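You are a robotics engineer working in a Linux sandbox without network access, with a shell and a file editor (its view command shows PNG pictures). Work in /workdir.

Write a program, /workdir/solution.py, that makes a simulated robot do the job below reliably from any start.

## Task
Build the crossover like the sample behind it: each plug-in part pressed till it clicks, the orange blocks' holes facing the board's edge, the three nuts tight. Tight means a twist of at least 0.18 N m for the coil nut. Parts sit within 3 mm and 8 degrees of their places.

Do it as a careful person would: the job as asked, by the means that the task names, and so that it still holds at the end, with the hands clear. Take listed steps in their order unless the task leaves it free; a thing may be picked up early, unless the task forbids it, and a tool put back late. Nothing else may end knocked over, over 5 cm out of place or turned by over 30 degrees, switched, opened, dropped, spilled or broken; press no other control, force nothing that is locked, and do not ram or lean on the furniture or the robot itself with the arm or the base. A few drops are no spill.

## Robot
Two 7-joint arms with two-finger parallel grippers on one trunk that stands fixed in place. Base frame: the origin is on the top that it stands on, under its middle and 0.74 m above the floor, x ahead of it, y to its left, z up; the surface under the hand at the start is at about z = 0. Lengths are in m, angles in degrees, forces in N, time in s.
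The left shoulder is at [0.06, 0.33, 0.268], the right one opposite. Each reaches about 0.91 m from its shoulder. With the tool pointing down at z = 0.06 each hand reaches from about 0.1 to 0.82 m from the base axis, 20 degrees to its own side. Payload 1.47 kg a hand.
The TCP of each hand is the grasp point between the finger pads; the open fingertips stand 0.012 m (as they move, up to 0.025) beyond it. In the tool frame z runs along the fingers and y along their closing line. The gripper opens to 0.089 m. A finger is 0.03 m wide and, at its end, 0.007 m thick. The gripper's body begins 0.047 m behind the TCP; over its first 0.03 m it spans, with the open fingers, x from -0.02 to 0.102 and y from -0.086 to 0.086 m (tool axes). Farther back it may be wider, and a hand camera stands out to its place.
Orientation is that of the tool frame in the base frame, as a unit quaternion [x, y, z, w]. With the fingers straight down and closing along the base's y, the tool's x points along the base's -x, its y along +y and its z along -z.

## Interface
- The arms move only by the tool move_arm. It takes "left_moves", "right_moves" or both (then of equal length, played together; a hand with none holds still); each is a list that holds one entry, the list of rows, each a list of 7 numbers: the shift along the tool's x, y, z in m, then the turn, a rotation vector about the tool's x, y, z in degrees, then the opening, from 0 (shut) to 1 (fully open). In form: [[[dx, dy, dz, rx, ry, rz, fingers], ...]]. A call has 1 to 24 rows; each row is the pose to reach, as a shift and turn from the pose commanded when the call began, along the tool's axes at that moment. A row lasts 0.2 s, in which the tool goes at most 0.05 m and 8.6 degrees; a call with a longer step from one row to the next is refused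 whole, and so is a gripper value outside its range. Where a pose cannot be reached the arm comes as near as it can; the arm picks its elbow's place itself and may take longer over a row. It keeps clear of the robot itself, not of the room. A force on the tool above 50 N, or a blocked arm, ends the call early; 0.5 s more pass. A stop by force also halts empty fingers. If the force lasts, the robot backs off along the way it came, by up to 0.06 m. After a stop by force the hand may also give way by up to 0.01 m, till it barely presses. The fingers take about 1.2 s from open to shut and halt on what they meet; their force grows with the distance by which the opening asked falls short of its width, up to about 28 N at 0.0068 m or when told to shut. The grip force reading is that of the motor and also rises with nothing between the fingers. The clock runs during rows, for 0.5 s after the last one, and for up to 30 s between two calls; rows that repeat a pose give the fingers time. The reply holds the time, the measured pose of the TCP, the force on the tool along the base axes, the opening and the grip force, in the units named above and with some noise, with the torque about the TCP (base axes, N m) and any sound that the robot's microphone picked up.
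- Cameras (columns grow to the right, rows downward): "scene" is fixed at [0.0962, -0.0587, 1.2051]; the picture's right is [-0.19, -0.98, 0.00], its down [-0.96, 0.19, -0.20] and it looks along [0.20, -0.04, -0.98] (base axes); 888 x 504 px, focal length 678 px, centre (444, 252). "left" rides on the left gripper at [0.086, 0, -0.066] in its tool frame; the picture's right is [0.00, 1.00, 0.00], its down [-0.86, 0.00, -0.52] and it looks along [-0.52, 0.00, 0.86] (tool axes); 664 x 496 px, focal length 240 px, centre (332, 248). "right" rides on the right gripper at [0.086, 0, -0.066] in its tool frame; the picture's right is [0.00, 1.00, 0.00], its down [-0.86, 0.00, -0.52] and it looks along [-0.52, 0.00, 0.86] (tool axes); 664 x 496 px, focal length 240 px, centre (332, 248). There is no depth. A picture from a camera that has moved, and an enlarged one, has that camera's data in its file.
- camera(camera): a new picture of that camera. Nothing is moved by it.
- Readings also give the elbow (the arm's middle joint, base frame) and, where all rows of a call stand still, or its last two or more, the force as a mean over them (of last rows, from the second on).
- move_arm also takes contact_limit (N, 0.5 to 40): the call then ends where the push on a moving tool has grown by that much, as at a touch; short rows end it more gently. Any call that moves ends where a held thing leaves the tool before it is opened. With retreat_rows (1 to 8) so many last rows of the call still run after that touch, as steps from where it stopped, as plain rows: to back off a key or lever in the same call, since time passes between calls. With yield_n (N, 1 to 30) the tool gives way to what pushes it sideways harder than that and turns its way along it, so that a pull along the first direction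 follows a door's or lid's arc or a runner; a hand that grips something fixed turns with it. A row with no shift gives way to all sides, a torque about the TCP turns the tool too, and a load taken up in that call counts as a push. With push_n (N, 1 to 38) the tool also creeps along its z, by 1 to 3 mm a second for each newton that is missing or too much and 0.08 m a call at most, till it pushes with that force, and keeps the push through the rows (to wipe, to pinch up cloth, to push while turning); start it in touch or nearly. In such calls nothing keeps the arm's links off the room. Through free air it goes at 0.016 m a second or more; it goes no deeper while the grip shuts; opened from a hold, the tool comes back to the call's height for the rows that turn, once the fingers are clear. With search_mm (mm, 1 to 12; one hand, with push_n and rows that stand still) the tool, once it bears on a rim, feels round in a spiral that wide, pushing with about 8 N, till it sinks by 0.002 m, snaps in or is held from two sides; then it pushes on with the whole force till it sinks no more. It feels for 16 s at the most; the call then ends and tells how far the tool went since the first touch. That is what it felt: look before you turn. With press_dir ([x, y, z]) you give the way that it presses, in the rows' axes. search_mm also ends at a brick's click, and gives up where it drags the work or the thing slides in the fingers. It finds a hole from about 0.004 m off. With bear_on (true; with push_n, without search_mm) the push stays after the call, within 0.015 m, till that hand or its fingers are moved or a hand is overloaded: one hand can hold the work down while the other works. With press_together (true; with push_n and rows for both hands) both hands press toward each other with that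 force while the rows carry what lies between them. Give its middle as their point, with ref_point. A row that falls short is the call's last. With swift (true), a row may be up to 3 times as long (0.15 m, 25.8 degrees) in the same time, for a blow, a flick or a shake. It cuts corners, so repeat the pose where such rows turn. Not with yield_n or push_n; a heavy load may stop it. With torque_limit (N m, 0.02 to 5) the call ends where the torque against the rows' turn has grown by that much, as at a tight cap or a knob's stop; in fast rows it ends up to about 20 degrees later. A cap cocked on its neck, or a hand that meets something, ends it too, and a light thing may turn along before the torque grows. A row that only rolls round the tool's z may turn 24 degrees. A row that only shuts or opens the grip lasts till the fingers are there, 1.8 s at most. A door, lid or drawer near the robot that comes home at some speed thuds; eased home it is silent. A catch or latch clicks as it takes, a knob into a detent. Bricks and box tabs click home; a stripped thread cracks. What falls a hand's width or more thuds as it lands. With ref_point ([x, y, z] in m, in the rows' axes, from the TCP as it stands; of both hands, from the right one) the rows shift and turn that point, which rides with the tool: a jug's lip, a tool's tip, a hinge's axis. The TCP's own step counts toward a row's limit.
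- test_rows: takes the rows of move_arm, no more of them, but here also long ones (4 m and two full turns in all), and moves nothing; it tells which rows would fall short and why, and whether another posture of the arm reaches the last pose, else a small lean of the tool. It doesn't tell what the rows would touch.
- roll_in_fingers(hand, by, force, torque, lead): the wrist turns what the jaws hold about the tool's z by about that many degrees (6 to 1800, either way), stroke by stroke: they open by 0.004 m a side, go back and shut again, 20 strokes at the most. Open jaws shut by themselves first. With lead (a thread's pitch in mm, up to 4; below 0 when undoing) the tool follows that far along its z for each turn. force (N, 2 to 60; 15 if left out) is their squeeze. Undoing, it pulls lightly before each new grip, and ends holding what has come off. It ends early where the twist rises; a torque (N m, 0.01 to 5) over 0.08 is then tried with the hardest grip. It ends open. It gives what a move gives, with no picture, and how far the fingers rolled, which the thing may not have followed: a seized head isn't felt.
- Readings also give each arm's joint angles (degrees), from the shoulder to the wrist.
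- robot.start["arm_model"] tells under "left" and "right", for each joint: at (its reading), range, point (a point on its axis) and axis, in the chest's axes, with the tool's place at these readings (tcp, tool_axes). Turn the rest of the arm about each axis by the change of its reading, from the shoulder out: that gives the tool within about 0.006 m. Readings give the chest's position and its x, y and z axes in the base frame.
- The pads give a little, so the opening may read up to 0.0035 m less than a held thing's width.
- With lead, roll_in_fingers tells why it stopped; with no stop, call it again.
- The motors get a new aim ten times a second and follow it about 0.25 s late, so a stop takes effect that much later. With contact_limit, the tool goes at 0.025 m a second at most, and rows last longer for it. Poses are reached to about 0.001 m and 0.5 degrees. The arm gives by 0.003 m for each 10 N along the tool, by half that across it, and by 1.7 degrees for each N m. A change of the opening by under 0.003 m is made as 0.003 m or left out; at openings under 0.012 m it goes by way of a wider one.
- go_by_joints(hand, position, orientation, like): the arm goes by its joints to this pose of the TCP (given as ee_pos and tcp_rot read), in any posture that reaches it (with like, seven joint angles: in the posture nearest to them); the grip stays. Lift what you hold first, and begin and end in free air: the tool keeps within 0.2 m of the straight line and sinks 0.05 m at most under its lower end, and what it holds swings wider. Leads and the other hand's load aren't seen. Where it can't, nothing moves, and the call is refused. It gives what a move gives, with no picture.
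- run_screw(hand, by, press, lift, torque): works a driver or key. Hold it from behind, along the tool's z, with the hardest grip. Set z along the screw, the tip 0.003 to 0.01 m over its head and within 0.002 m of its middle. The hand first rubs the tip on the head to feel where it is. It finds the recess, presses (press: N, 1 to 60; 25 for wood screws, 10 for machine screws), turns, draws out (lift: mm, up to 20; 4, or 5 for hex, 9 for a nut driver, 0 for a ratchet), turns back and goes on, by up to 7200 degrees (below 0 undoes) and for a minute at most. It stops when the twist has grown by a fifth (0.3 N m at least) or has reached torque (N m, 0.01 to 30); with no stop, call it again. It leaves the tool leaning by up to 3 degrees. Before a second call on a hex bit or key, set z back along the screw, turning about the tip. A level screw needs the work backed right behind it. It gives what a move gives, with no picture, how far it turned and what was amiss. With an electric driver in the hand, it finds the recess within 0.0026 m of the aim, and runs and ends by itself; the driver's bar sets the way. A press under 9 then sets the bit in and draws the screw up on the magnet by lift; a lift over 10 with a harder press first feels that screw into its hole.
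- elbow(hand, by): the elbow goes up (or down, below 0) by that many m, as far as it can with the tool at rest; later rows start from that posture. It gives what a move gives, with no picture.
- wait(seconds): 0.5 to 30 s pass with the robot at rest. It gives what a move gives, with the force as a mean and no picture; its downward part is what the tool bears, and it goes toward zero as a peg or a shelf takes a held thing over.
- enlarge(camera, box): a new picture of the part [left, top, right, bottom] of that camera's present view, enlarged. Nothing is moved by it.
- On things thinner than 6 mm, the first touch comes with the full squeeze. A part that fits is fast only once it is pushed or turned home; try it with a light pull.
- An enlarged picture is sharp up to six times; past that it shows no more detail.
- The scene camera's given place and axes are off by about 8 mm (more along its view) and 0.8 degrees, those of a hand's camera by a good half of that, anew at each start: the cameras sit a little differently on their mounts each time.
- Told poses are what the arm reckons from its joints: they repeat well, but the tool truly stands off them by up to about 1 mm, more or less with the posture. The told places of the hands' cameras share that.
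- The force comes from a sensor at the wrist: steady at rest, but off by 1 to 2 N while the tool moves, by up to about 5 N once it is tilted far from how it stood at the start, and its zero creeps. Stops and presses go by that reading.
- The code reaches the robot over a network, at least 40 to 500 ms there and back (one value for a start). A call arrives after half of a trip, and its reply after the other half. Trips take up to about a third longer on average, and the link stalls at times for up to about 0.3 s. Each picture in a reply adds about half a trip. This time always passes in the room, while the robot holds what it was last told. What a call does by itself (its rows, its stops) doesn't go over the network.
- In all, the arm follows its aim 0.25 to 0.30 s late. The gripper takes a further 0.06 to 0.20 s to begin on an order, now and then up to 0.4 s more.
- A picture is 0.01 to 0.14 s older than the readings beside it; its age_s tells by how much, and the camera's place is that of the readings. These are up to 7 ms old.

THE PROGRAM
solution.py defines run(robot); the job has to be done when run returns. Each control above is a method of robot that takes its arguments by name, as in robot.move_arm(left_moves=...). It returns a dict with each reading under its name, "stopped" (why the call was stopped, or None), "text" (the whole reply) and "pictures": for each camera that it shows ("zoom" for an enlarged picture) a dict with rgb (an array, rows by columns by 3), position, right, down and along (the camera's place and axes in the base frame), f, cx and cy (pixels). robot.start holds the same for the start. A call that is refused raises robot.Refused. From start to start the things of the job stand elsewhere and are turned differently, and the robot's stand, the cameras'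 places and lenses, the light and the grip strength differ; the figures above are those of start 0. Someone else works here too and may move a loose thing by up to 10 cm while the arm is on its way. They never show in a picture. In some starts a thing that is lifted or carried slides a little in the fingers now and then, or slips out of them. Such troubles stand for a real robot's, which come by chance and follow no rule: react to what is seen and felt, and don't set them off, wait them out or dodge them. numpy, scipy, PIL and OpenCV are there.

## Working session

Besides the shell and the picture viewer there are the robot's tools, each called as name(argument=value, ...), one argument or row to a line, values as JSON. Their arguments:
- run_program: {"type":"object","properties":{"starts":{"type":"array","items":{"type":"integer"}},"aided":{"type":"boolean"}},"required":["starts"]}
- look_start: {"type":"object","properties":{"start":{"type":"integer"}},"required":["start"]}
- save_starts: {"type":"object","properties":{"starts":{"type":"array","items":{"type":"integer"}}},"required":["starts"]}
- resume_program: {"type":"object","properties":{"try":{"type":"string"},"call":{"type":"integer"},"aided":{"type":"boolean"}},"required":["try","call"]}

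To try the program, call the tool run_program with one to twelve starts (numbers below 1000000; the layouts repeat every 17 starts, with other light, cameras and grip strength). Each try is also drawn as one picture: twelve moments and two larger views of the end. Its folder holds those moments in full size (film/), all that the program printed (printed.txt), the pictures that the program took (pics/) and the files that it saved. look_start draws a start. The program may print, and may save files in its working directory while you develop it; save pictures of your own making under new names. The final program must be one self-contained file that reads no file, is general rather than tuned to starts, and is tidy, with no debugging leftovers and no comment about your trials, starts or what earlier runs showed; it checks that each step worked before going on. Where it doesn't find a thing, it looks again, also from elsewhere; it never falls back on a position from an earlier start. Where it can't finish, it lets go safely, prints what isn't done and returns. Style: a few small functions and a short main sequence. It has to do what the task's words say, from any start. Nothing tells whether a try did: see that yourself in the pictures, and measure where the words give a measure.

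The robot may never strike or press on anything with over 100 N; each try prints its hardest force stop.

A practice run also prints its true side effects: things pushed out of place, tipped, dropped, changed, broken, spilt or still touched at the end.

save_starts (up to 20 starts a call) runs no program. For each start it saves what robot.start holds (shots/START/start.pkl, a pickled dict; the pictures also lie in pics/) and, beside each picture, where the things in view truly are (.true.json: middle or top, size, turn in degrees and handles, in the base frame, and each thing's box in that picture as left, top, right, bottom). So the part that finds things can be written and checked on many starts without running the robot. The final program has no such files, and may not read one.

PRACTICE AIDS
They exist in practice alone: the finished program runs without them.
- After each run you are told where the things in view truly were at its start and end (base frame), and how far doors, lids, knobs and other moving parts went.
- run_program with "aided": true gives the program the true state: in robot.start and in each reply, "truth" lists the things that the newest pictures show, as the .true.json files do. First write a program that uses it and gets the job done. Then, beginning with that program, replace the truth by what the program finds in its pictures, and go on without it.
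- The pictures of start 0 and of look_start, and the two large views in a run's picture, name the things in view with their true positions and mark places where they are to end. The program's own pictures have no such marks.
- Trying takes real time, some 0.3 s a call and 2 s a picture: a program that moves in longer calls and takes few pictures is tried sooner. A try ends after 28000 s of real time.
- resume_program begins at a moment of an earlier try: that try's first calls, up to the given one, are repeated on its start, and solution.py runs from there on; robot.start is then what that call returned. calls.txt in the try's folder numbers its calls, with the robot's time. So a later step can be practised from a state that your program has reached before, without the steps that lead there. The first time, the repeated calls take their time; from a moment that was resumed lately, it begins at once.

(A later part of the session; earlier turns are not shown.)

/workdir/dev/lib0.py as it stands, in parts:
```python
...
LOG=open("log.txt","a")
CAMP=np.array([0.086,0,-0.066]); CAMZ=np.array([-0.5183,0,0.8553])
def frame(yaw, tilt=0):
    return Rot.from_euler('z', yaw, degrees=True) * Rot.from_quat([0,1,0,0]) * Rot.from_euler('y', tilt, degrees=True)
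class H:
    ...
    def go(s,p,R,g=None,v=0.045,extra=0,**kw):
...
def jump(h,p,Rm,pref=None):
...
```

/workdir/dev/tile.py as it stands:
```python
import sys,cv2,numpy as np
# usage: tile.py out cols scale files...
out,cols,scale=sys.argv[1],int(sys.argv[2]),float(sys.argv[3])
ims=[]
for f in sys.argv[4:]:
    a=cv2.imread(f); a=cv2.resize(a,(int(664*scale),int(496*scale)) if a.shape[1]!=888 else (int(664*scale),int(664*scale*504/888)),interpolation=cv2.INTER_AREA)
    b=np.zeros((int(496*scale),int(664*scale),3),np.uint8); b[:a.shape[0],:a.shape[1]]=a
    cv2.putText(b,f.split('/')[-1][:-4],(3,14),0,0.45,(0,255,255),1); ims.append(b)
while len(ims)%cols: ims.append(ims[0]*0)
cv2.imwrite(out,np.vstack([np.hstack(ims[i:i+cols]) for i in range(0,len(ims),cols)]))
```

View /workdir/view/a.png

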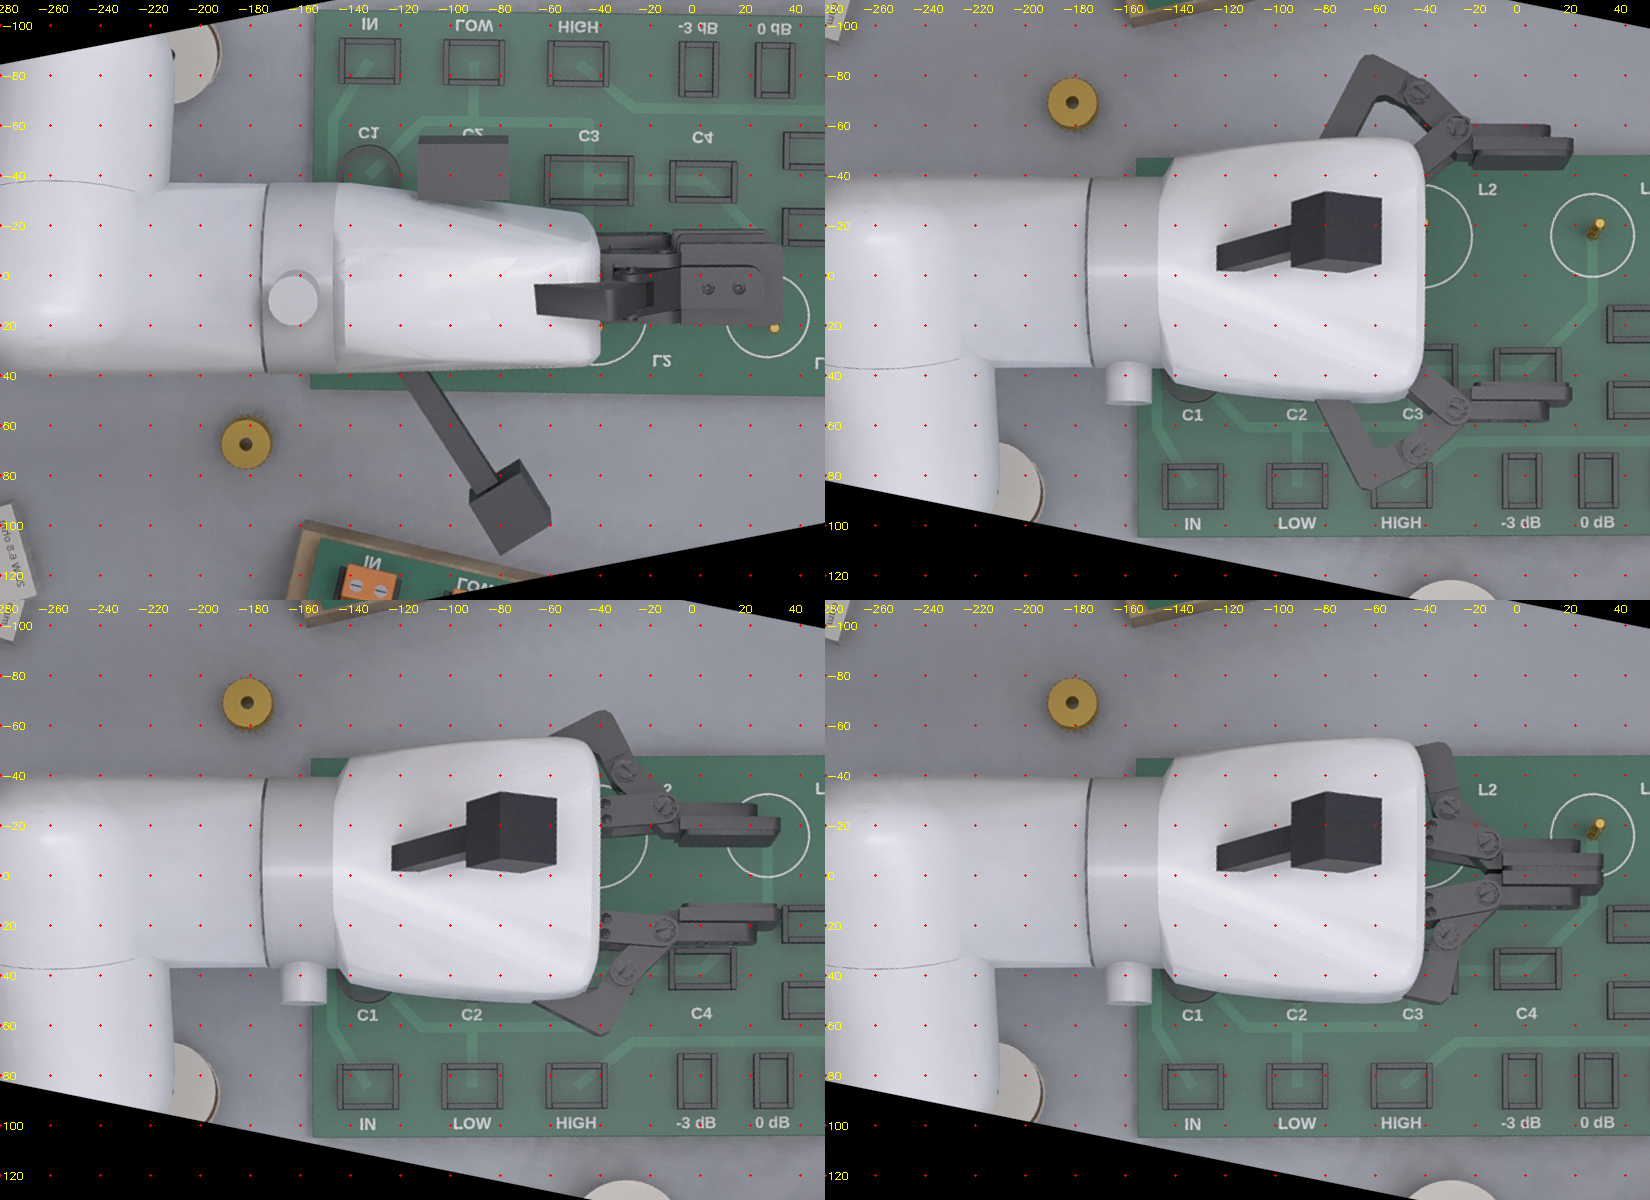

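```bash
cd /workdir
cat > dev/t2.py <<'E'
import pickle,cv2,numpy as np
ims=[]
for s in range(17):
    c=pickle.load(open(f'shots/{s}/start.pkl','rb'))['pictures']['scene']
    yy,xx=np.meshgrid(np.arange(1.1,-1.1,-0.004),np.arange(0.95,-0.2,-0.004))
    d=np.dstack([xx,yy,0*xx])-c['position'];z=d@c['along']
    im=cv2.remap(c['rgb'],(c['cx']+c['f']*(d@c['right'])/z).astype('f4'),(c['cy']+c['f']*(d@c['down'])/z).astype('f4'),1)
    im=(255*(im/255)**0.6).astype('u1')[:,:,::-1].copy()
    for x in np.arange(-0.2,0.95,0.2):
        for y in np.arange(-1,1.1,0.2): cv2.circle(im,(int((1.1-y)/.004),int((0.95-x)/.004)),1,(0,0,255),-1)
    cv2.circle(im,(275,237),3,(0,255,0),-1);cv2.putText(im,str(s),(3,18),0,0.6,(0,255,255));ims.append(im)
ims.append(ims[0]*0)
cv2.imwrite('view/a.png',np.vstack([np.hstack(ims[i:i+3]) for i in range(0,18,3)]))
E
python3 dev/t2.py
```

```text
(no output)
```

View /workdir/view/a.png

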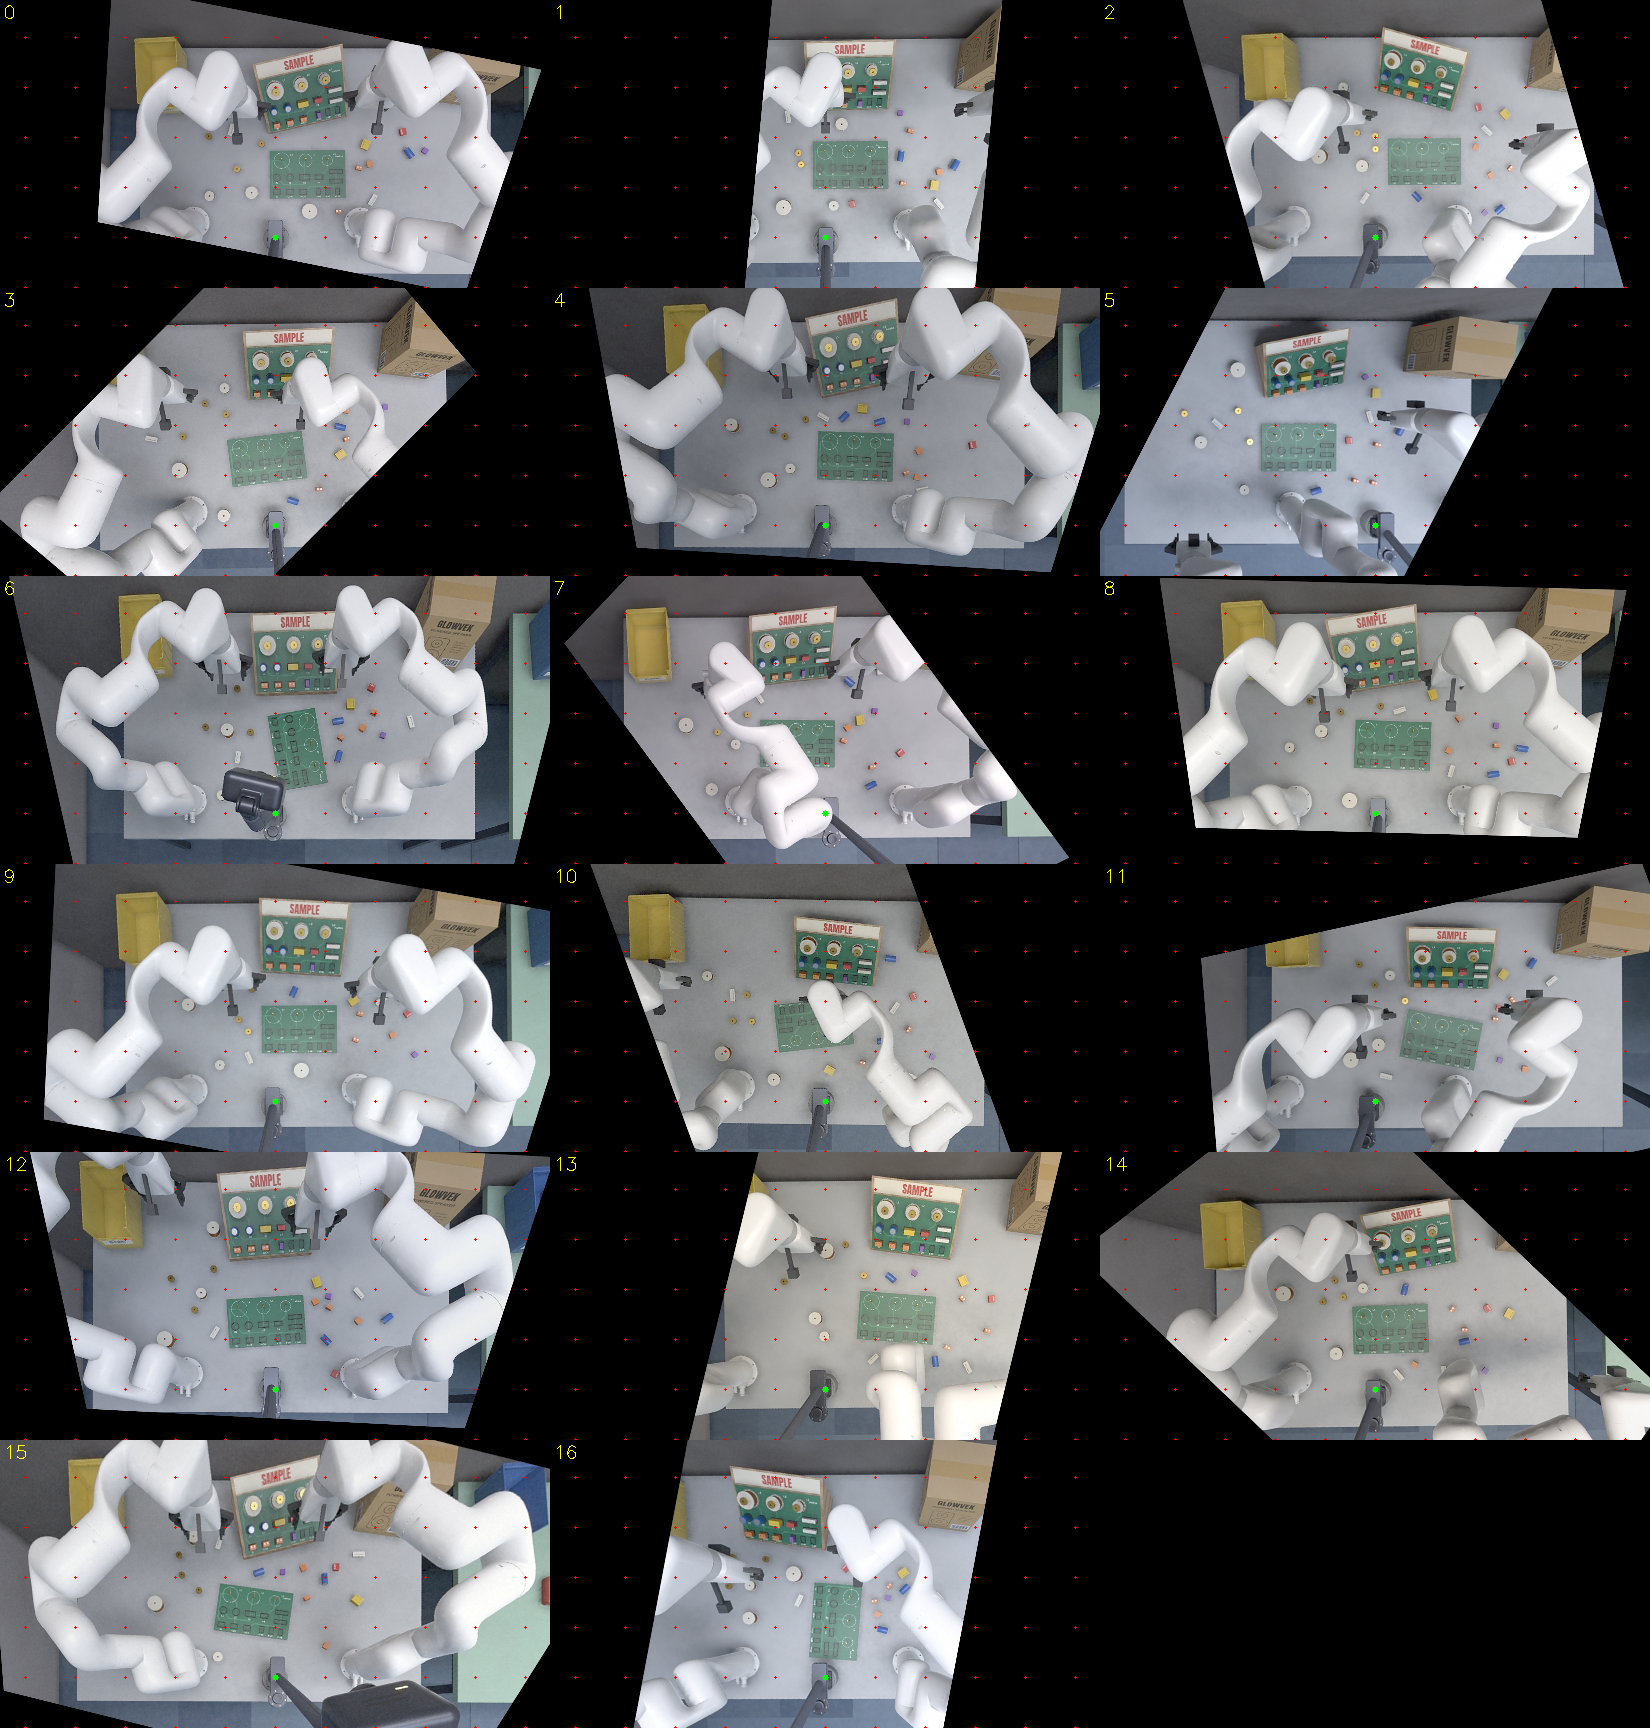

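```bash
cd /workdir; cat > solution.py <<'E'
import sys; sys.path.insert(0,'/workdir/dev')
from lib0 import *
def run(robot):
    L=H(robot,'left');R=H(robot,'right')
    jump(R,[0.2,-0.65,0.3],frame(-70))
    out=[]
    c=np.array([0.253,-0.121,0.003])
    for yaw,tilt in ((-150,30),(-90,30),(-90,0),(-30,30),(-30,0),(30,10),(60,30),(180,5)):
        Rm=frame(yaw,tilt); t=c+frame(yaw).apply([-0.04,0,0])
        try: o=jump(L,t-Rm.apply(CAMZ)*0.27-Rm.apply(CAMP),Rm)
        except Exception as x: print(yaw,tilt,x,file=LOG); continue
        o=robot.wait(seconds=0.5)
        out.append((o,robot.enlarge(camera='left',box=[166,60,498,308])['pictures']['zoom']))
    pickle.dump(out,open('out.pkl','wb'))
    b=Rot.from_euler('z',1,degrees=True)
    jump(L,[0.25,-0.1,0.15],frame(-90)); L.go(L.p,L.R,0,extra=5)
    for d,z in (((0.06,0.04),0.04),((0.0,0.0),0.05),((0.1,0.2),0.04)):
        p=c+b.apply([*d,0]);p[2]=z
        L.go([*p[:2],0.1],L.R);L.go(p,L.R)
        o=L.go([*p[:2],0.015],L.R,v=0.002,contact_limit=3)
        L.go([*p[:2],0.1],L.R)
E
```

```text
(no output)
```

run_program(
  starts=[0],
  aided=true,
)

```text
start 0: the program ran to its end; ended at 61 s after 37 calls; force stops 0; side effects: none; picture: runs/008_start0/film.png
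truly, at the start (base frame, m): crossover board middle [0.253, -0.121, 0.026], turned -89.0 degrees; large coil middle [0.107, -0.129, 0.016], turned -177.0 degrees; medium coil middle [0.178, 0.098, 0.014], turned 33.0 degrees; small coil middle [0.165, 0.265, 0.011], turned 178.0 degrees; coil nut middle [0.372, 0.061, 0.009], turned -75.0 degrees; coil nut middle [0.272, 0.158, 0.009], turned -109.0 degrees; coil nut middle [0.401, 0.27, 0.009], turned -167.0 degrees; round capacitor middle [0.339, -0.521, 0.013], turned 37.0 degrees; film capacitor middle [0.371, -0.349, 0.009], turned 159.0 degrees; film capacitor middle [0.423, -0.497, 0.007], turned -168.0 degrees; power resistor middle [0.153, -0.379, 0.006], turned -31.0 degrees; power resistor middle [0.429, 0.182, 0.006], turned -16.0 degrees; terminal block middle [0.107, -0.243, 0.011], turned -88.0 degrees; terminal block middle [0.278, -0.323, 0.011], turned -101.0 degrees; terminal block middle [0.295, -0.366, 0.008], turned -167.0 degrees; level link middle [0.349, -0.585, 0.007], turned -33.0 degrees
truly, at the end (base frame, m): crossover board middle [0.253, -0.121, 0.026], turned -89.0 degrees; large coil middle [0.107, -0.129, 0.016], turned -177.0 degrees; medium coil middle [0.178, 0.098, 0.014], turned 33.0 degrees; small coil middle [0.165, 0.265, 0.011], turned 178.0 degrees; coil nut middle [0.372, 0.061, 0.009], turned -75.0 degrees; coil nut middle [0.272, 0.158, 0.009], turned -109.0 degrees; coil nut middle [0.401, 0.27, 0.009], turned -167.0 degrees; round capacitor middle [0.339, -0.521, 0.013], turned 37.0 degrees; film capacitor middle [0.371, -0.349, 0.009], turned 159.0 degrees; film capacitor middle [0.423, -0.497, 0.007], turned -168.0 degrees; power resistor middle [0.153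, -0.379, 0.006], turned -31.0 degrees; power resistor middle [0.429, 0.182, 0.006], turned -16.0 degrees; terminal block middle [0.107, -0.243, 0.011], turned -88.0 degrees; terminal block middle [0.278, -0.323, 0.011], turned -101.0 degrees; terminal block middle [0.295, -0.366, 0.008], turned -167.0 degrees; level link middle [0.349, -0.585, 0.007], turned -33.0 degrees
```

```bash
cd /workdir; R=$(ls -d runs/* | tail -1); cat $R/log.txt; python3 dev/tile.py view/a.png 4 0.65 $(ls $R/pics/*zoom.png)
```

```text
-150 30 it found no way there; nothing moved
  ! left stopped in row 5 (left hand): the force on the tool changed  0.0188 [0.3122, -0.0798, 0.0338] [-0.1, 0.1, 0.9] 0.0 []
  ! left stopped in row 7 (left hand): the force on the tool changed  0.0244 [0.2529, -0.1217, 0.0394] [0.2, -0.2, 0.6] 0.0 []
  ! left stopped in row 10 (left hand): the force on the tool changed 0.0092 [0.3496, 0.0811, 0.0242] [-0.1, -0.2, 1.3] 0.0 []
```

View /workdir/view/a.png

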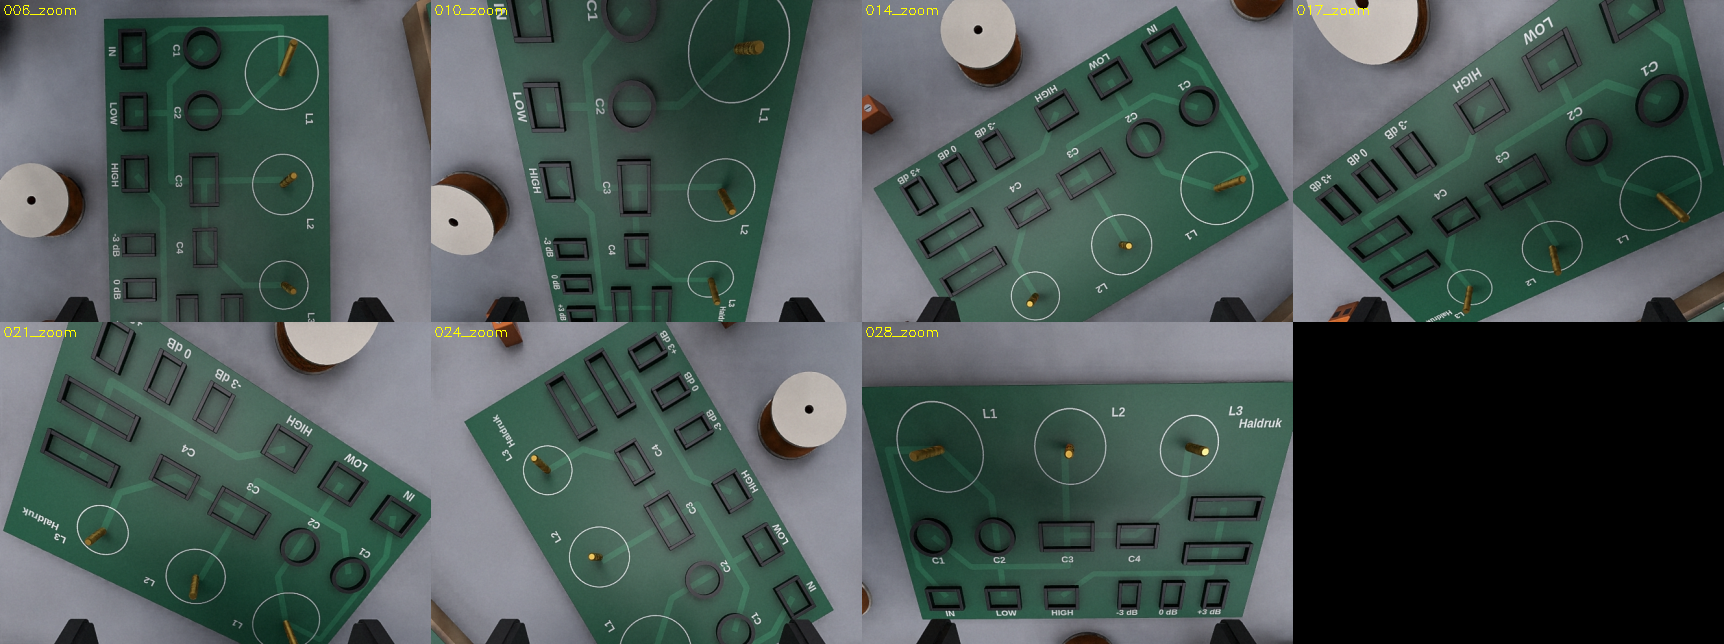

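```bash
cd /workdir; cat > dev/t3.py <<'E'
import pickle,cv2,numpy as np
from scipy.spatial.transform import Rotation as Rot
out=pickle.load(open('runs/008_start0/out.pkl','rb'))
o,c=out[2]
im=c['rgb']
# corners by green mask
g=(im[...,1].astype(int)-im[...,0])>15
m=cv2.morphologyEx(g.astype('u1'),cv2.MORPH_CLOSE,np.ones((3,3)))
B=Rot.from_euler('z',-89,degrees=True)
ims=[]
for k in (2,5):
    o,c=out[k]
    X,Y=np.meshgrid(np.arange(-165,165,0.25)/1e3,np.arange(110,-110,-0.25)/1e3)
    d=B.apply(np.dstack([X,Y,0*X+0.0155]).reshape(-1,3)).reshape(*X.shape,3)+[0.253,-0.121,0]-c['position'];z=d@c['along']
    ims.append(cv2.remap(c['rgb'],(c['cx']+c['f']*(d@c['right'])/z).astype('f4'),(c['cy']+c['f']*(d@c['down'])/z).astype('f4'),1))
im=(255*(ims[0]/255)**0.7).astype('u1')[:,:,::-1].copy()
for x in range(-160,165,10):
    for y in range(-100,110,10): cv2.circle(im,(int((x+165)*4),int((110-y)*4)),1,(0,0,255),-1)
    if x%20==0: cv2.putText(im,str(x),(int((x+165)*4)-12,12),0,0.4,(0,255,255))
for y in range(-100,110,20): cv2.putText(im,str(y),(2,int((110-y)*4)+4),0,0.4,(0,255,255))
cv2.imwrite('view/a.png',im)
E
python3 dev/t3.py
```

```text
(no output)
```

View /workdir/view/a.png

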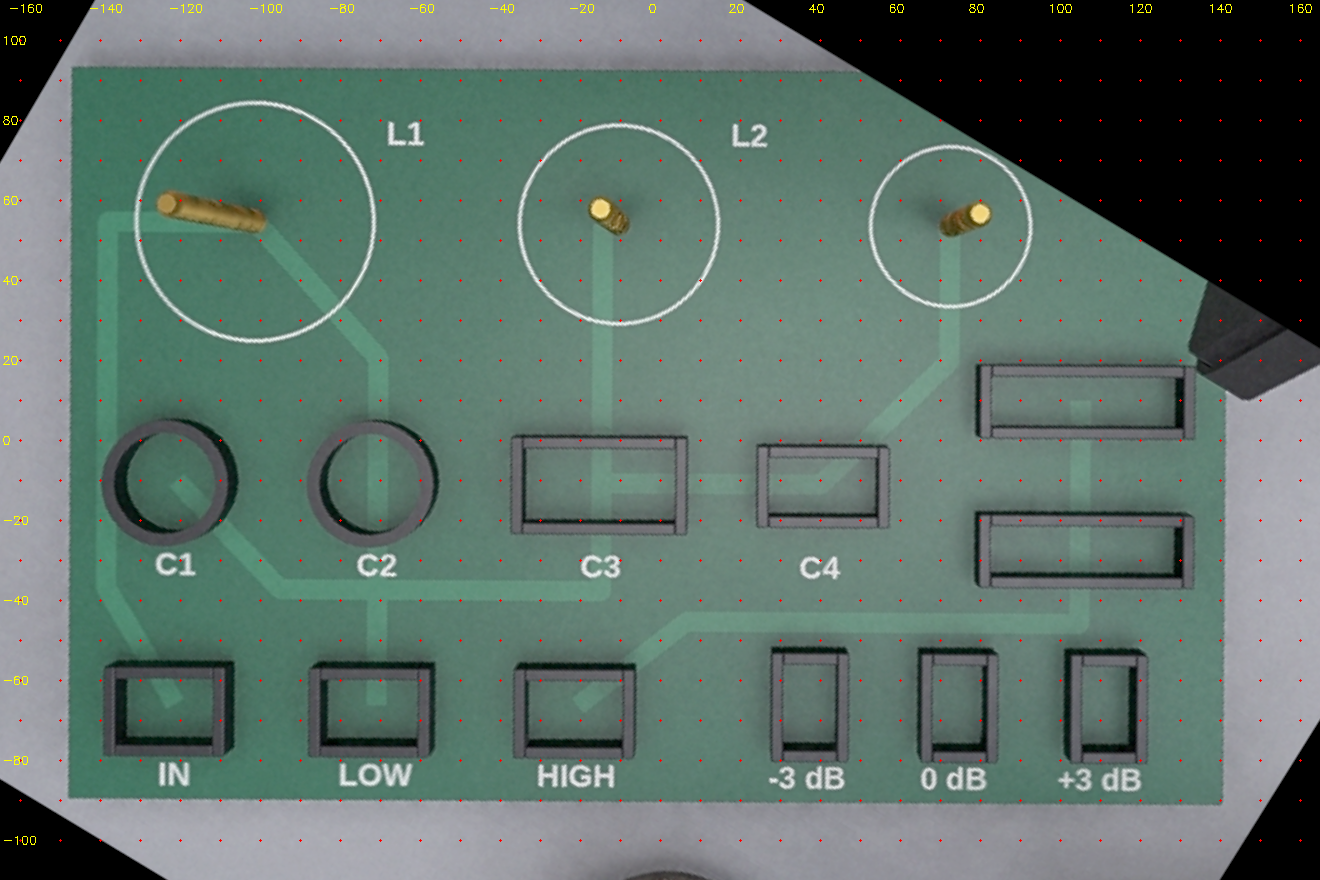

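```bash
cd /workdir; cat > dev/boardfit.py <<'E'
import pickle,cv2,numpy as np
from scipy.spatial.transform import Rotation as Rot
from scipy.optimize import least_squares
np.set_printoptions(precision=2,suppress=True,linewidth=160)
out=pickle.load(open('runs/008_start0/out.pkl','rb'))
pics=[c for o,c in out]
def cam(c,fix):
    R=np.array([c['right'],c['down'],c['along']]).T
    R=Rot.from_matrix(R).as_matrix()
    return R@Rot.from_rotvec(fix[3:]).as_matrix(),c['position']+R@fix[:3]
def proj(c,Rc,P):
    d=(P-Rc[1])@Rc[0]; return d[:,:2]/d[:,2:]*c['f']+[c['cx']-.5,c['cy']-.5]
S=np.array([[-122,-12,26,26],[-70,-12,26,26],[-12,-12,39,19],[45,-12,28,15],[113,9,49,13],[113,-29,49,13],[-122,-70,25,17],[-70,-70,25,17],[-18,-70,25,17],[42,-69,14,22],[80,-69,14,22],[118,-69,14,22]],float)
C=np.array([[-102,55,31],[-7.6,55,26],[78.6,55,21]])
p0=np.r_[S.ravel(),C.ravel(),3.0,6.0,1.6,0.0]
def loop(x,y,a,b,rnd):
    if rnd:
        t=np.linspace(0,2*np.pi,24,endpoint=False);n=np.c_[np.cos(t),np.sin(t)]
        return [x,y]+n*[a/2,b/2],n
    t=np.linspace(-.33,.33,6 if a<100 else 40);o=t*0+.5
    P=np.r_[np.c_[t,o],np.c_[t,-o],np.c_[o,t],np.c_[-o,t]];n=np.repeat([[0,1],[0,-1],[1,0],[-1,0]],len(t),0)
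    return [x,y]+P*[a,b],n
def model(p,eye):
    S=p[:48].reshape(12,4);C=p[48:57].reshape(3,3);w,h,th,bias=p[57:];Ps=[];Ns=[];K=[]
    def add(P,n,zlo,zhi,sgn,k):
        z=np.where(((eye[:2]-P)*n).sum(1)>0,zlo,zhi);Ps.append(np.c_[P,z]);Ns.append(n*sgn);K.append(np.full(len(P),k))
    add(*loop(0,0,300,190,0),-th,0,1,0)
    for i,(x,y,a,b) in enumerate(S):
        P,n=loop(x,y,a+2*w,b+2*w,i<2);add(P,n,0,h,-1,1)
        P,n=loop(x,y,a,b,i<2);add(P,-n,0,h,-1,2)
    for x,y,r in C:
        add(*loop(x,y,2*r+1.2,2*r+1.2,1),0,0,-1,3);add(*loop(x,y,2*r-1.2,2*r-1.2,1),0,0,1,3)
    return np.vstack(Ps),np.vstack(Ns),np.hstack(K)
B=Rot.from_euler('z',-89,degrees=True).as_matrix();b0=np.array([0.253,-0.121,0.0096])
W=lambda P:P/1e3@B.T+b0
fix=np.zeros((len(pics),6));p=p0.copy()
feat=[cv2.GaussianBlur(c['rgb'][...,1].astype('f4')-c['rgb'][...,0],(0,0),0.7) for c in pics]
for it,reach in enumerate((18,10,4,3,3,2.5,2.5)):
    obs=[]
    for c,F,fx in zip(pics,feat,fix):
        Rc=cam(c,fx);eye=(Rc[1]-b0)@B*1e3;P,N,K=model(p,eye)
        u=proj(c,Rc,W(P));t=proj(c,Rc,W(P+np.c_[-N[:,1],N[:,0],0*K]*.1))-u;o=proj(c,Rc,W(P+np.c_[N,0*K]*.1))-u
        n=t[:,::-1]*[1,-1];n/=np.linalg.norm(n,axis=1)[:,None];n*=np.sign((n*o).sum(1))[:,None]
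        st=np.arange(-reach-1,reach+1.01,.25);g=u[:,None]+n[:,None]*st[:,None]
        pr=cv2.remap(F,g[...,0].astype('f4'),g[...,1].astype('f4'),cv2.INTER_CUBIC,borderValue=np.nan)
        gr=np.nan_to_num(pr[:,:-8]-pr[:,8:]);k=gr.argmax(1);ok=(gr.max(1)>8)&(k>0)&(k<gr.shape[1]-1)
        if it<2: ok&=K==0
        obs.append((eye,n,u+n*st[4:-4][k][:,None],ok,K))
    def res(x):
        pp=x[42:] if it>2 else p;r=[]
        for c,fx,(eye,n,tg,ok,K) in zip(pics,x[:42].reshape(-1,6),obs):
            r.append((((proj(c,cam(c,fx),W(model(pp,eye)[0]))-tg)*n).sum(1))[ok])
        return np.r_[np.hstack(r),x[:42]*20,(x[42:]-p0)*.01 if it>2 else []]
    x=least_squares(res,np.r_[fix.ravel(),p] if it>2 else fix.ravel(),loss='cauchy',f_scale=max(.4,reach/8),x_scale='jac',max_nfev=8)
    fix=x.x[:42].reshape(-1,6);p=x.x[42:] if it>2 else p
    print(it,np.median(abs(x.fun)),len(x.fun))
print(p[:48].reshape(12,4));print(p[48:57].reshape(3,3),p[57:]);print(fix*[1e3,1e3,1e3,57.3,57.3,57.3])
pickle.dump(fix,open('dev/fix008.pkl','wb'))
E
time python3 dev/boardfit.py
```

```text
0 3.7455115081664796 950
1 3.228193909981202 811
2 0.5247407463453087 2240
3 0.33517121826328455 3896
4 0.2835194591452395 4199
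5 0.24439630405859802 4112
6 0.25381178986577774 4072
[[-122.51  -12.01   26.08   26.18]
 [ -70.43  -11.92   26.13   26.28]
 [ -12.11  -11.92   39.25   19.23]
 [  45.06  -11.9    28.24   15.2 ]
 [ 116.02   10.21   56.72   13.21]
 [ 112.25  -27.97   49.25   13.25]
 [-122.4   -75.03   25.19   27.02]
 [ -70.28  -70.13   25.18   17.19]
 [ -18.13  -70.1    25.13   17.19]
 [  42.08  -22.77   14.1   -14.02]
 [  80.26  -70.09   14.1    26.09]
 [ 118.32  -68.09   14.21   22.13]]
[[-102.52   55.21   30.76]
 [  -8.15   55.18   25.76]
 [  78.16   55.19   20.8 ]] [2.66 5.86 1.6  0.  ]
[[-3.09  3.31 -4.59  0.01 -0.24 -0.37]
 [-3.32  3.7  -4.59 -0.05 -0.18 -0.45]
 [-2.06  2.96 -4.04  0.2  -0.23 -0.41]
 [-2.94  2.37 -4.95 -0.12 -0.07 -0.38]
 [-2.07  3.27 -4.57  0.04  0.02 -0.32]
 [-1.76  4.08 -4.55  0.23  0.06 -0.37]
 [-7.95  6.26 -1.41  0.99  1.22 -0.5 ]]
real	0m35.578s
user	0m39.386s
sys	0m0.204s
```

```bash
cd /workdir; python3 - <<'E'
s=open('dev/boardfit.py').read()
s=s.replace("[113,9,49,13],[113,-29,49,13]","[112,10,49,13],[112,-28,49,13]").replace("[42,-69,14,22],[80,-69,14,22],[118,-69,14,22]","[42,-68,14,22],[80,-68,14,22],[118,-68,14,22]").replace("[-7.6,55,26],[78.6,55,21]","[-8,55,26],[78,55,21]")
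s=s.replace("fix=np.zeros((len(pics),6));","fix=np.tile([-2.6e-3,3.3e-3,-4.5e-3,0,-.002,-.0065],(7,1));").replace("(18,10,4,3,3,2.5,2.5)","(6,4,3,2.5,2.5,2.5)").replace("if it<2: ok&=K==0","")
s=s.replace("loop(0,0,300,190,0)","loop(0,0,300+bias,190+bias,0)").replace("(x[42:]-p0)*.01 if","(x[42:]-p0)*np.r_[np.tile([3,3,.01,.01],12),np.full(13,.01)] if").replace("x[:42]*20","x[:42]*2")
open('dev/boardfit.py','w').write(s)
E
time python3 dev/boardfit.py
```

```text
0 0.3713507192847069 4944
1 0.30810008356874546 4950
2 0.28055025487833235 4949
3 0.2347466770597803 4977
4 0.24837552078743885 5005
5 0.25106602770055486 5004
[[-122.39  -12.01   26.03   26.19]
 [ -70.32  -11.98   26.13   26.2 ]
 [ -12.09  -11.98   39.21   19.22]
 [  45.08  -11.96   28.23   15.19]
 [ 112.21   10.09   49.17   13.21]
 [ 112.2   -28.     49.22   13.22]
 [-122.24  -70.1    25.19   17.17]
 [ -70.2   -70.1    25.15   17.14]
 [ -18.09  -70.09   25.15   17.18]
 [  42.11  -68.08   14.21   22.13]
 [  80.19  -68.1    14.14   22.13]
 [ 118.24  -68.1    14.2    22.11]]
[[-102.38   55.08   30.75]
 [  -7.98   55.     25.73]
 [  78.12   54.98   20.71]] [ 2.65  5.86  1.6  -0.16]
[[-3.47  3.48 -4.35  0.04 -0.17 -0.35]
 [-3.64  3.66 -4.36 -0.07 -0.12 -0.41]
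 [-2.35  2.68 -3.89  0.15 -0.18 -0.38]
 [-3.23  2.39 -4.8  -0.11 -0.01 -0.36]
 [-2.06  3.05 -4.44 -0.    0.02 -0.31]
 [-1.72  3.92 -4.37  0.21  0.05 -0.37]
 [-3.52  5.02 -3.77 -0.07  0.08 -0.32]]
real	0m39.160s
user	0m44.928s
sys	0m0.136s
```

```bash
cd /workdir
cat > solution.py <<'E'
import sys; sys.path.insert(0,'/workdir/dev')
from lib0 import *
tip=lambda w:-0.0297+np.sqrt(0.055**2-(w/2-0.009)**2)
e=lambda a:np.array([np.cos(np.radians(a)),np.sin(np.radians(a)),0])
Z=np.array([0,0,1.])
B=Rot.from_euler('z',-89,degrees=True);b0=np.array([0.253,-0.121,0.0096])
def say(t,o,n='left'):
    print(t,o['clock'],o[n+'_ee_pos'],o[n+'_contact_force'],o[n+'_torque'],o[n+'_grip_width'],o[n+'_gripper_force'],[l for l in o['text'].split('\n') if not l.startswith(('left_','right_','chest','clock')) and 'joints allow' not in l],file=LOG,flush=True)
def truth(o,name):
    print('   ',[(t['centre'],t['yaw'],t['tilt']) for t in o['truth'] if t['name']==name],file=LOG,flush=True)
def run(robot):
    L=H(robot,'left');R=H(robot,'right')
    jump(R,[0.2,-0.65,0.3],frame(-70))
    def tcp(tipc,Rm,w): return tipc-Rm.apply([0,0,tip(w)])
    def snap(n='power resistor'):
        o=robot.enlarge(camera='left',box=[222,200,442,365]);truth(o,n)
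    W=0.048;c=np.array([0.429,0.182,0]);Rm=frame(-106)
    jump(L,c+[0,0,0.1],Rm);L.go(L.p,Rm,(W+0.012)/0.089,extra=3)
    L.go(tcp(c+Z*0.002,Rm,W),Rm);say('grip',L.go(L.p,Rm,0));snap()
    L.go(L.p+Z*0.06,Rm)
    c=np.array([0.33,0.45,0]);yaw=-60;Rm=frame(yaw);u=e(yaw)
    jump(L,c+Z*0.1,Rm)
    L.go(tcp(c+Z*0.003,Rm,W),Rm);say('open',L.go(L.p,Rm,(W+0.012)/0.089));snap()
    L.go(L.p+Z*0.01,Rm)
    R1=frame(yaw,60);foot=c-u*0.0095
    t1=foot+u*0.016+Z*0.0015+R1.apply([0.016,0,0])
    L.go(tcp(t1,R1,W)+Z*0.01,R1);say('low',L.go(tcp(t1,R1,W),R1));say('grip',L.go(L.p,R1,0));snap()
    inhand=R1.inv().apply(foot+Z*0.006-L.p)
    L.go(L.p+Z*0.03,R1)
    R2=frame(yaw,-30);p2=c-R2.apply(inhand)+Z*0.002
    say('turned',L.go(p2+Z*0.025,R2));snap()
    say('down',L.go(p2,R2));say('open',L.go(L.p,R2,(W+0.012)/0.089));snap()
    L.go(L.p+Z*0.03,R2);L.go(tcp(c+Z*0.03,Rm,W),Rm)
    L.go(tcp(c+Z*0.0085,Rm,W),Rm);say('grip',L.go(L.p,Rm,0));snap()
    hz=L.p[2];L.go(L.p+Z*0.08,Rm)
    s=b0+B.apply([0.112,0.010,0]);Rm=frame(-179+180)
    jump(L,s+Z*0.12,Rm)
    L.go(s+Z*(hz+0.009),Rm);snap()
    say('touch',L.go(s+Z*(hz-0.002),Rm,v=0.002,contact_limit=4));snap()
    say('push',L.go(L.p,Rm,extra=6,push_n=25));snap()
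    say('open',L.go(L.p,Rm,(W+0.008)/0.089));L.go(L.p+Z*0.06,Rm);snap()
    # coil
    W=0.048;c=np.array([0.178,0.098,0]);Rm=frame(-90)
    jump(L,c+Z*0.12,Rm);L.go(L.p,Rm,(W+0.014)/0.089,extra=3)
    L.go(tcp(c+Z*0.004,Rm,W),Rm);say('grip',L.go(L.p,Rm,0));snap('medium coil');hz=L.p[2];L.go(L.p+Z*0.08,Rm)
    s=b0+B.apply([-0.008,0.055,0]);jump(L,s+Z*0.12,Rm);L.go(s+Z*(hz+0.045),Rm);snap('medium coil')
    say('touch',L.go(s+Z*(hz-0.002),Rm,v=0.004,contact_limit=4));snap('medium coil')
    say('open',L.go(L.p,Rm,(W+0.012)/0.089));L.go(L.p+Z*0.07,Rm);snap('medium coil')
    W=0.026;c=np.array([0.272,0.158,0])
    jump(L,c+Z*0.12,Rm);L.go(L.p,Rm,(W+0.014)/0.089,extra=3)
    L.go(tcp(c+Z*0.005,Rm,W),Rm);say('grip',L.go(L.p,Rm,0));snap('coil nut');hz=L.p[2];L.go(L.p+Z*0.08,Rm)
    jump(L,s+Z*0.12,Rm);L.go(s+Z*(hz+0.045),Rm);snap('coil nut')
    say('touch',L.go(s+Z*(hz+0.025),Rm,v=0.002,contact_limit=3));snap('coil nut')
    for k in range(3):
        o=robot.roll_in_fingers(hand='left',by=1800,force=15,torque=0.22,lead=1.0);say('roll',o);snap('coil nut');truth(o,'crossover board')
    robot.camera(camera='scene')
E
```

```text
(no output)
```

run_program(
  starts=[0],
  aided=true,
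)

```text
start 0: the program ran to its end; ended at 114 s after 70 calls; force stops 1, the hardest at 54 N; side effects: none; picture: runs/009_start0/film.png
truly, at the start (base frame, m): crossover board middle [0.253, -0.121, 0.026], turned -89.0 degrees; large coil middle [0.107, -0.129, 0.016], turned -177.0 degrees; medium coil middle [0.178, 0.098, 0.014], turned 33.0 degrees; small coil middle [0.165, 0.265, 0.011], turned 178.0 degrees; coil nut middle [0.372, 0.061, 0.009], turned -75.0 degrees; coil nut middle [0.272, 0.158, 0.009], turned -109.0 degrees; coil nut middle [0.401, 0.27, 0.009], turned -167.0 degrees; round capacitor middle [0.339, -0.521, 0.013], turned 37.0 degrees; film capacitor middle [0.371, -0.349, 0.009], turned 159.0 degrees; film capacitor middle [0.423, -0.497, 0.007], turned -168.0 degrees; power resistor middle [0.153, -0.379, 0.006], turned -31.0 degrees; power resistor middle [0.429, 0.182, 0.006], turned -16.0 degrees; terminal block middle [0.107, -0.243, 0.011], turned -88.0 degrees; terminal block middle [0.278, -0.323, 0.011], turned -101.0 degrees; terminal block middle [0.295, -0.366, 0.008], turned -167.0 degrees; level link middle [0.349, -0.585, 0.007], turned -33.0 degrees
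truly, at the end (base frame, m): crossover board middle [0.246, -0.134, 0.026], turned -91.0 degrees; large coil middle [0.107, -0.129, 0.016], turned -177.0 degrees; medium coil middle [0.309, -0.095, 0.033], turned -3.0 degrees; small coil middle [0.165, 0.265, 0.011], turned 178.0 degrees; coil nut middle [0.372, 0.061, 0.009], turned -75.0 degrees; coil nut middle [0.34, -0.119, 0.023], turned 178.0 degrees; coil nut middle [0.401, 0.27, 0.009], turned -167.0 degrees; round capacitor middle [0.339, -0.521, 0.013], turned 37.0 degrees; film capacitor middle [0.371, -0.349, 0.009], turned 159.0 degrees; film capacitor middle [0.423, -0.497, 0.007], turned -168.0 degrees; power resistor middle [0.153, -0.379, 0.006], turned -31.0 degrees; power resistor middle [0.269, -0.159, 0.016], turned -135.0 degrees; terminal block middle [0.107, -0.243, 0.011], turned -88.0 degrees; terminal block middle [0.278, -0.323, 0.011], turned -101.0 degrees; terminal block middle [0.295, -0.366, 0.008], turned -167.0 degrees; level link middle [0.349, -0.585, 0.007], turned -33.0 degrees
```

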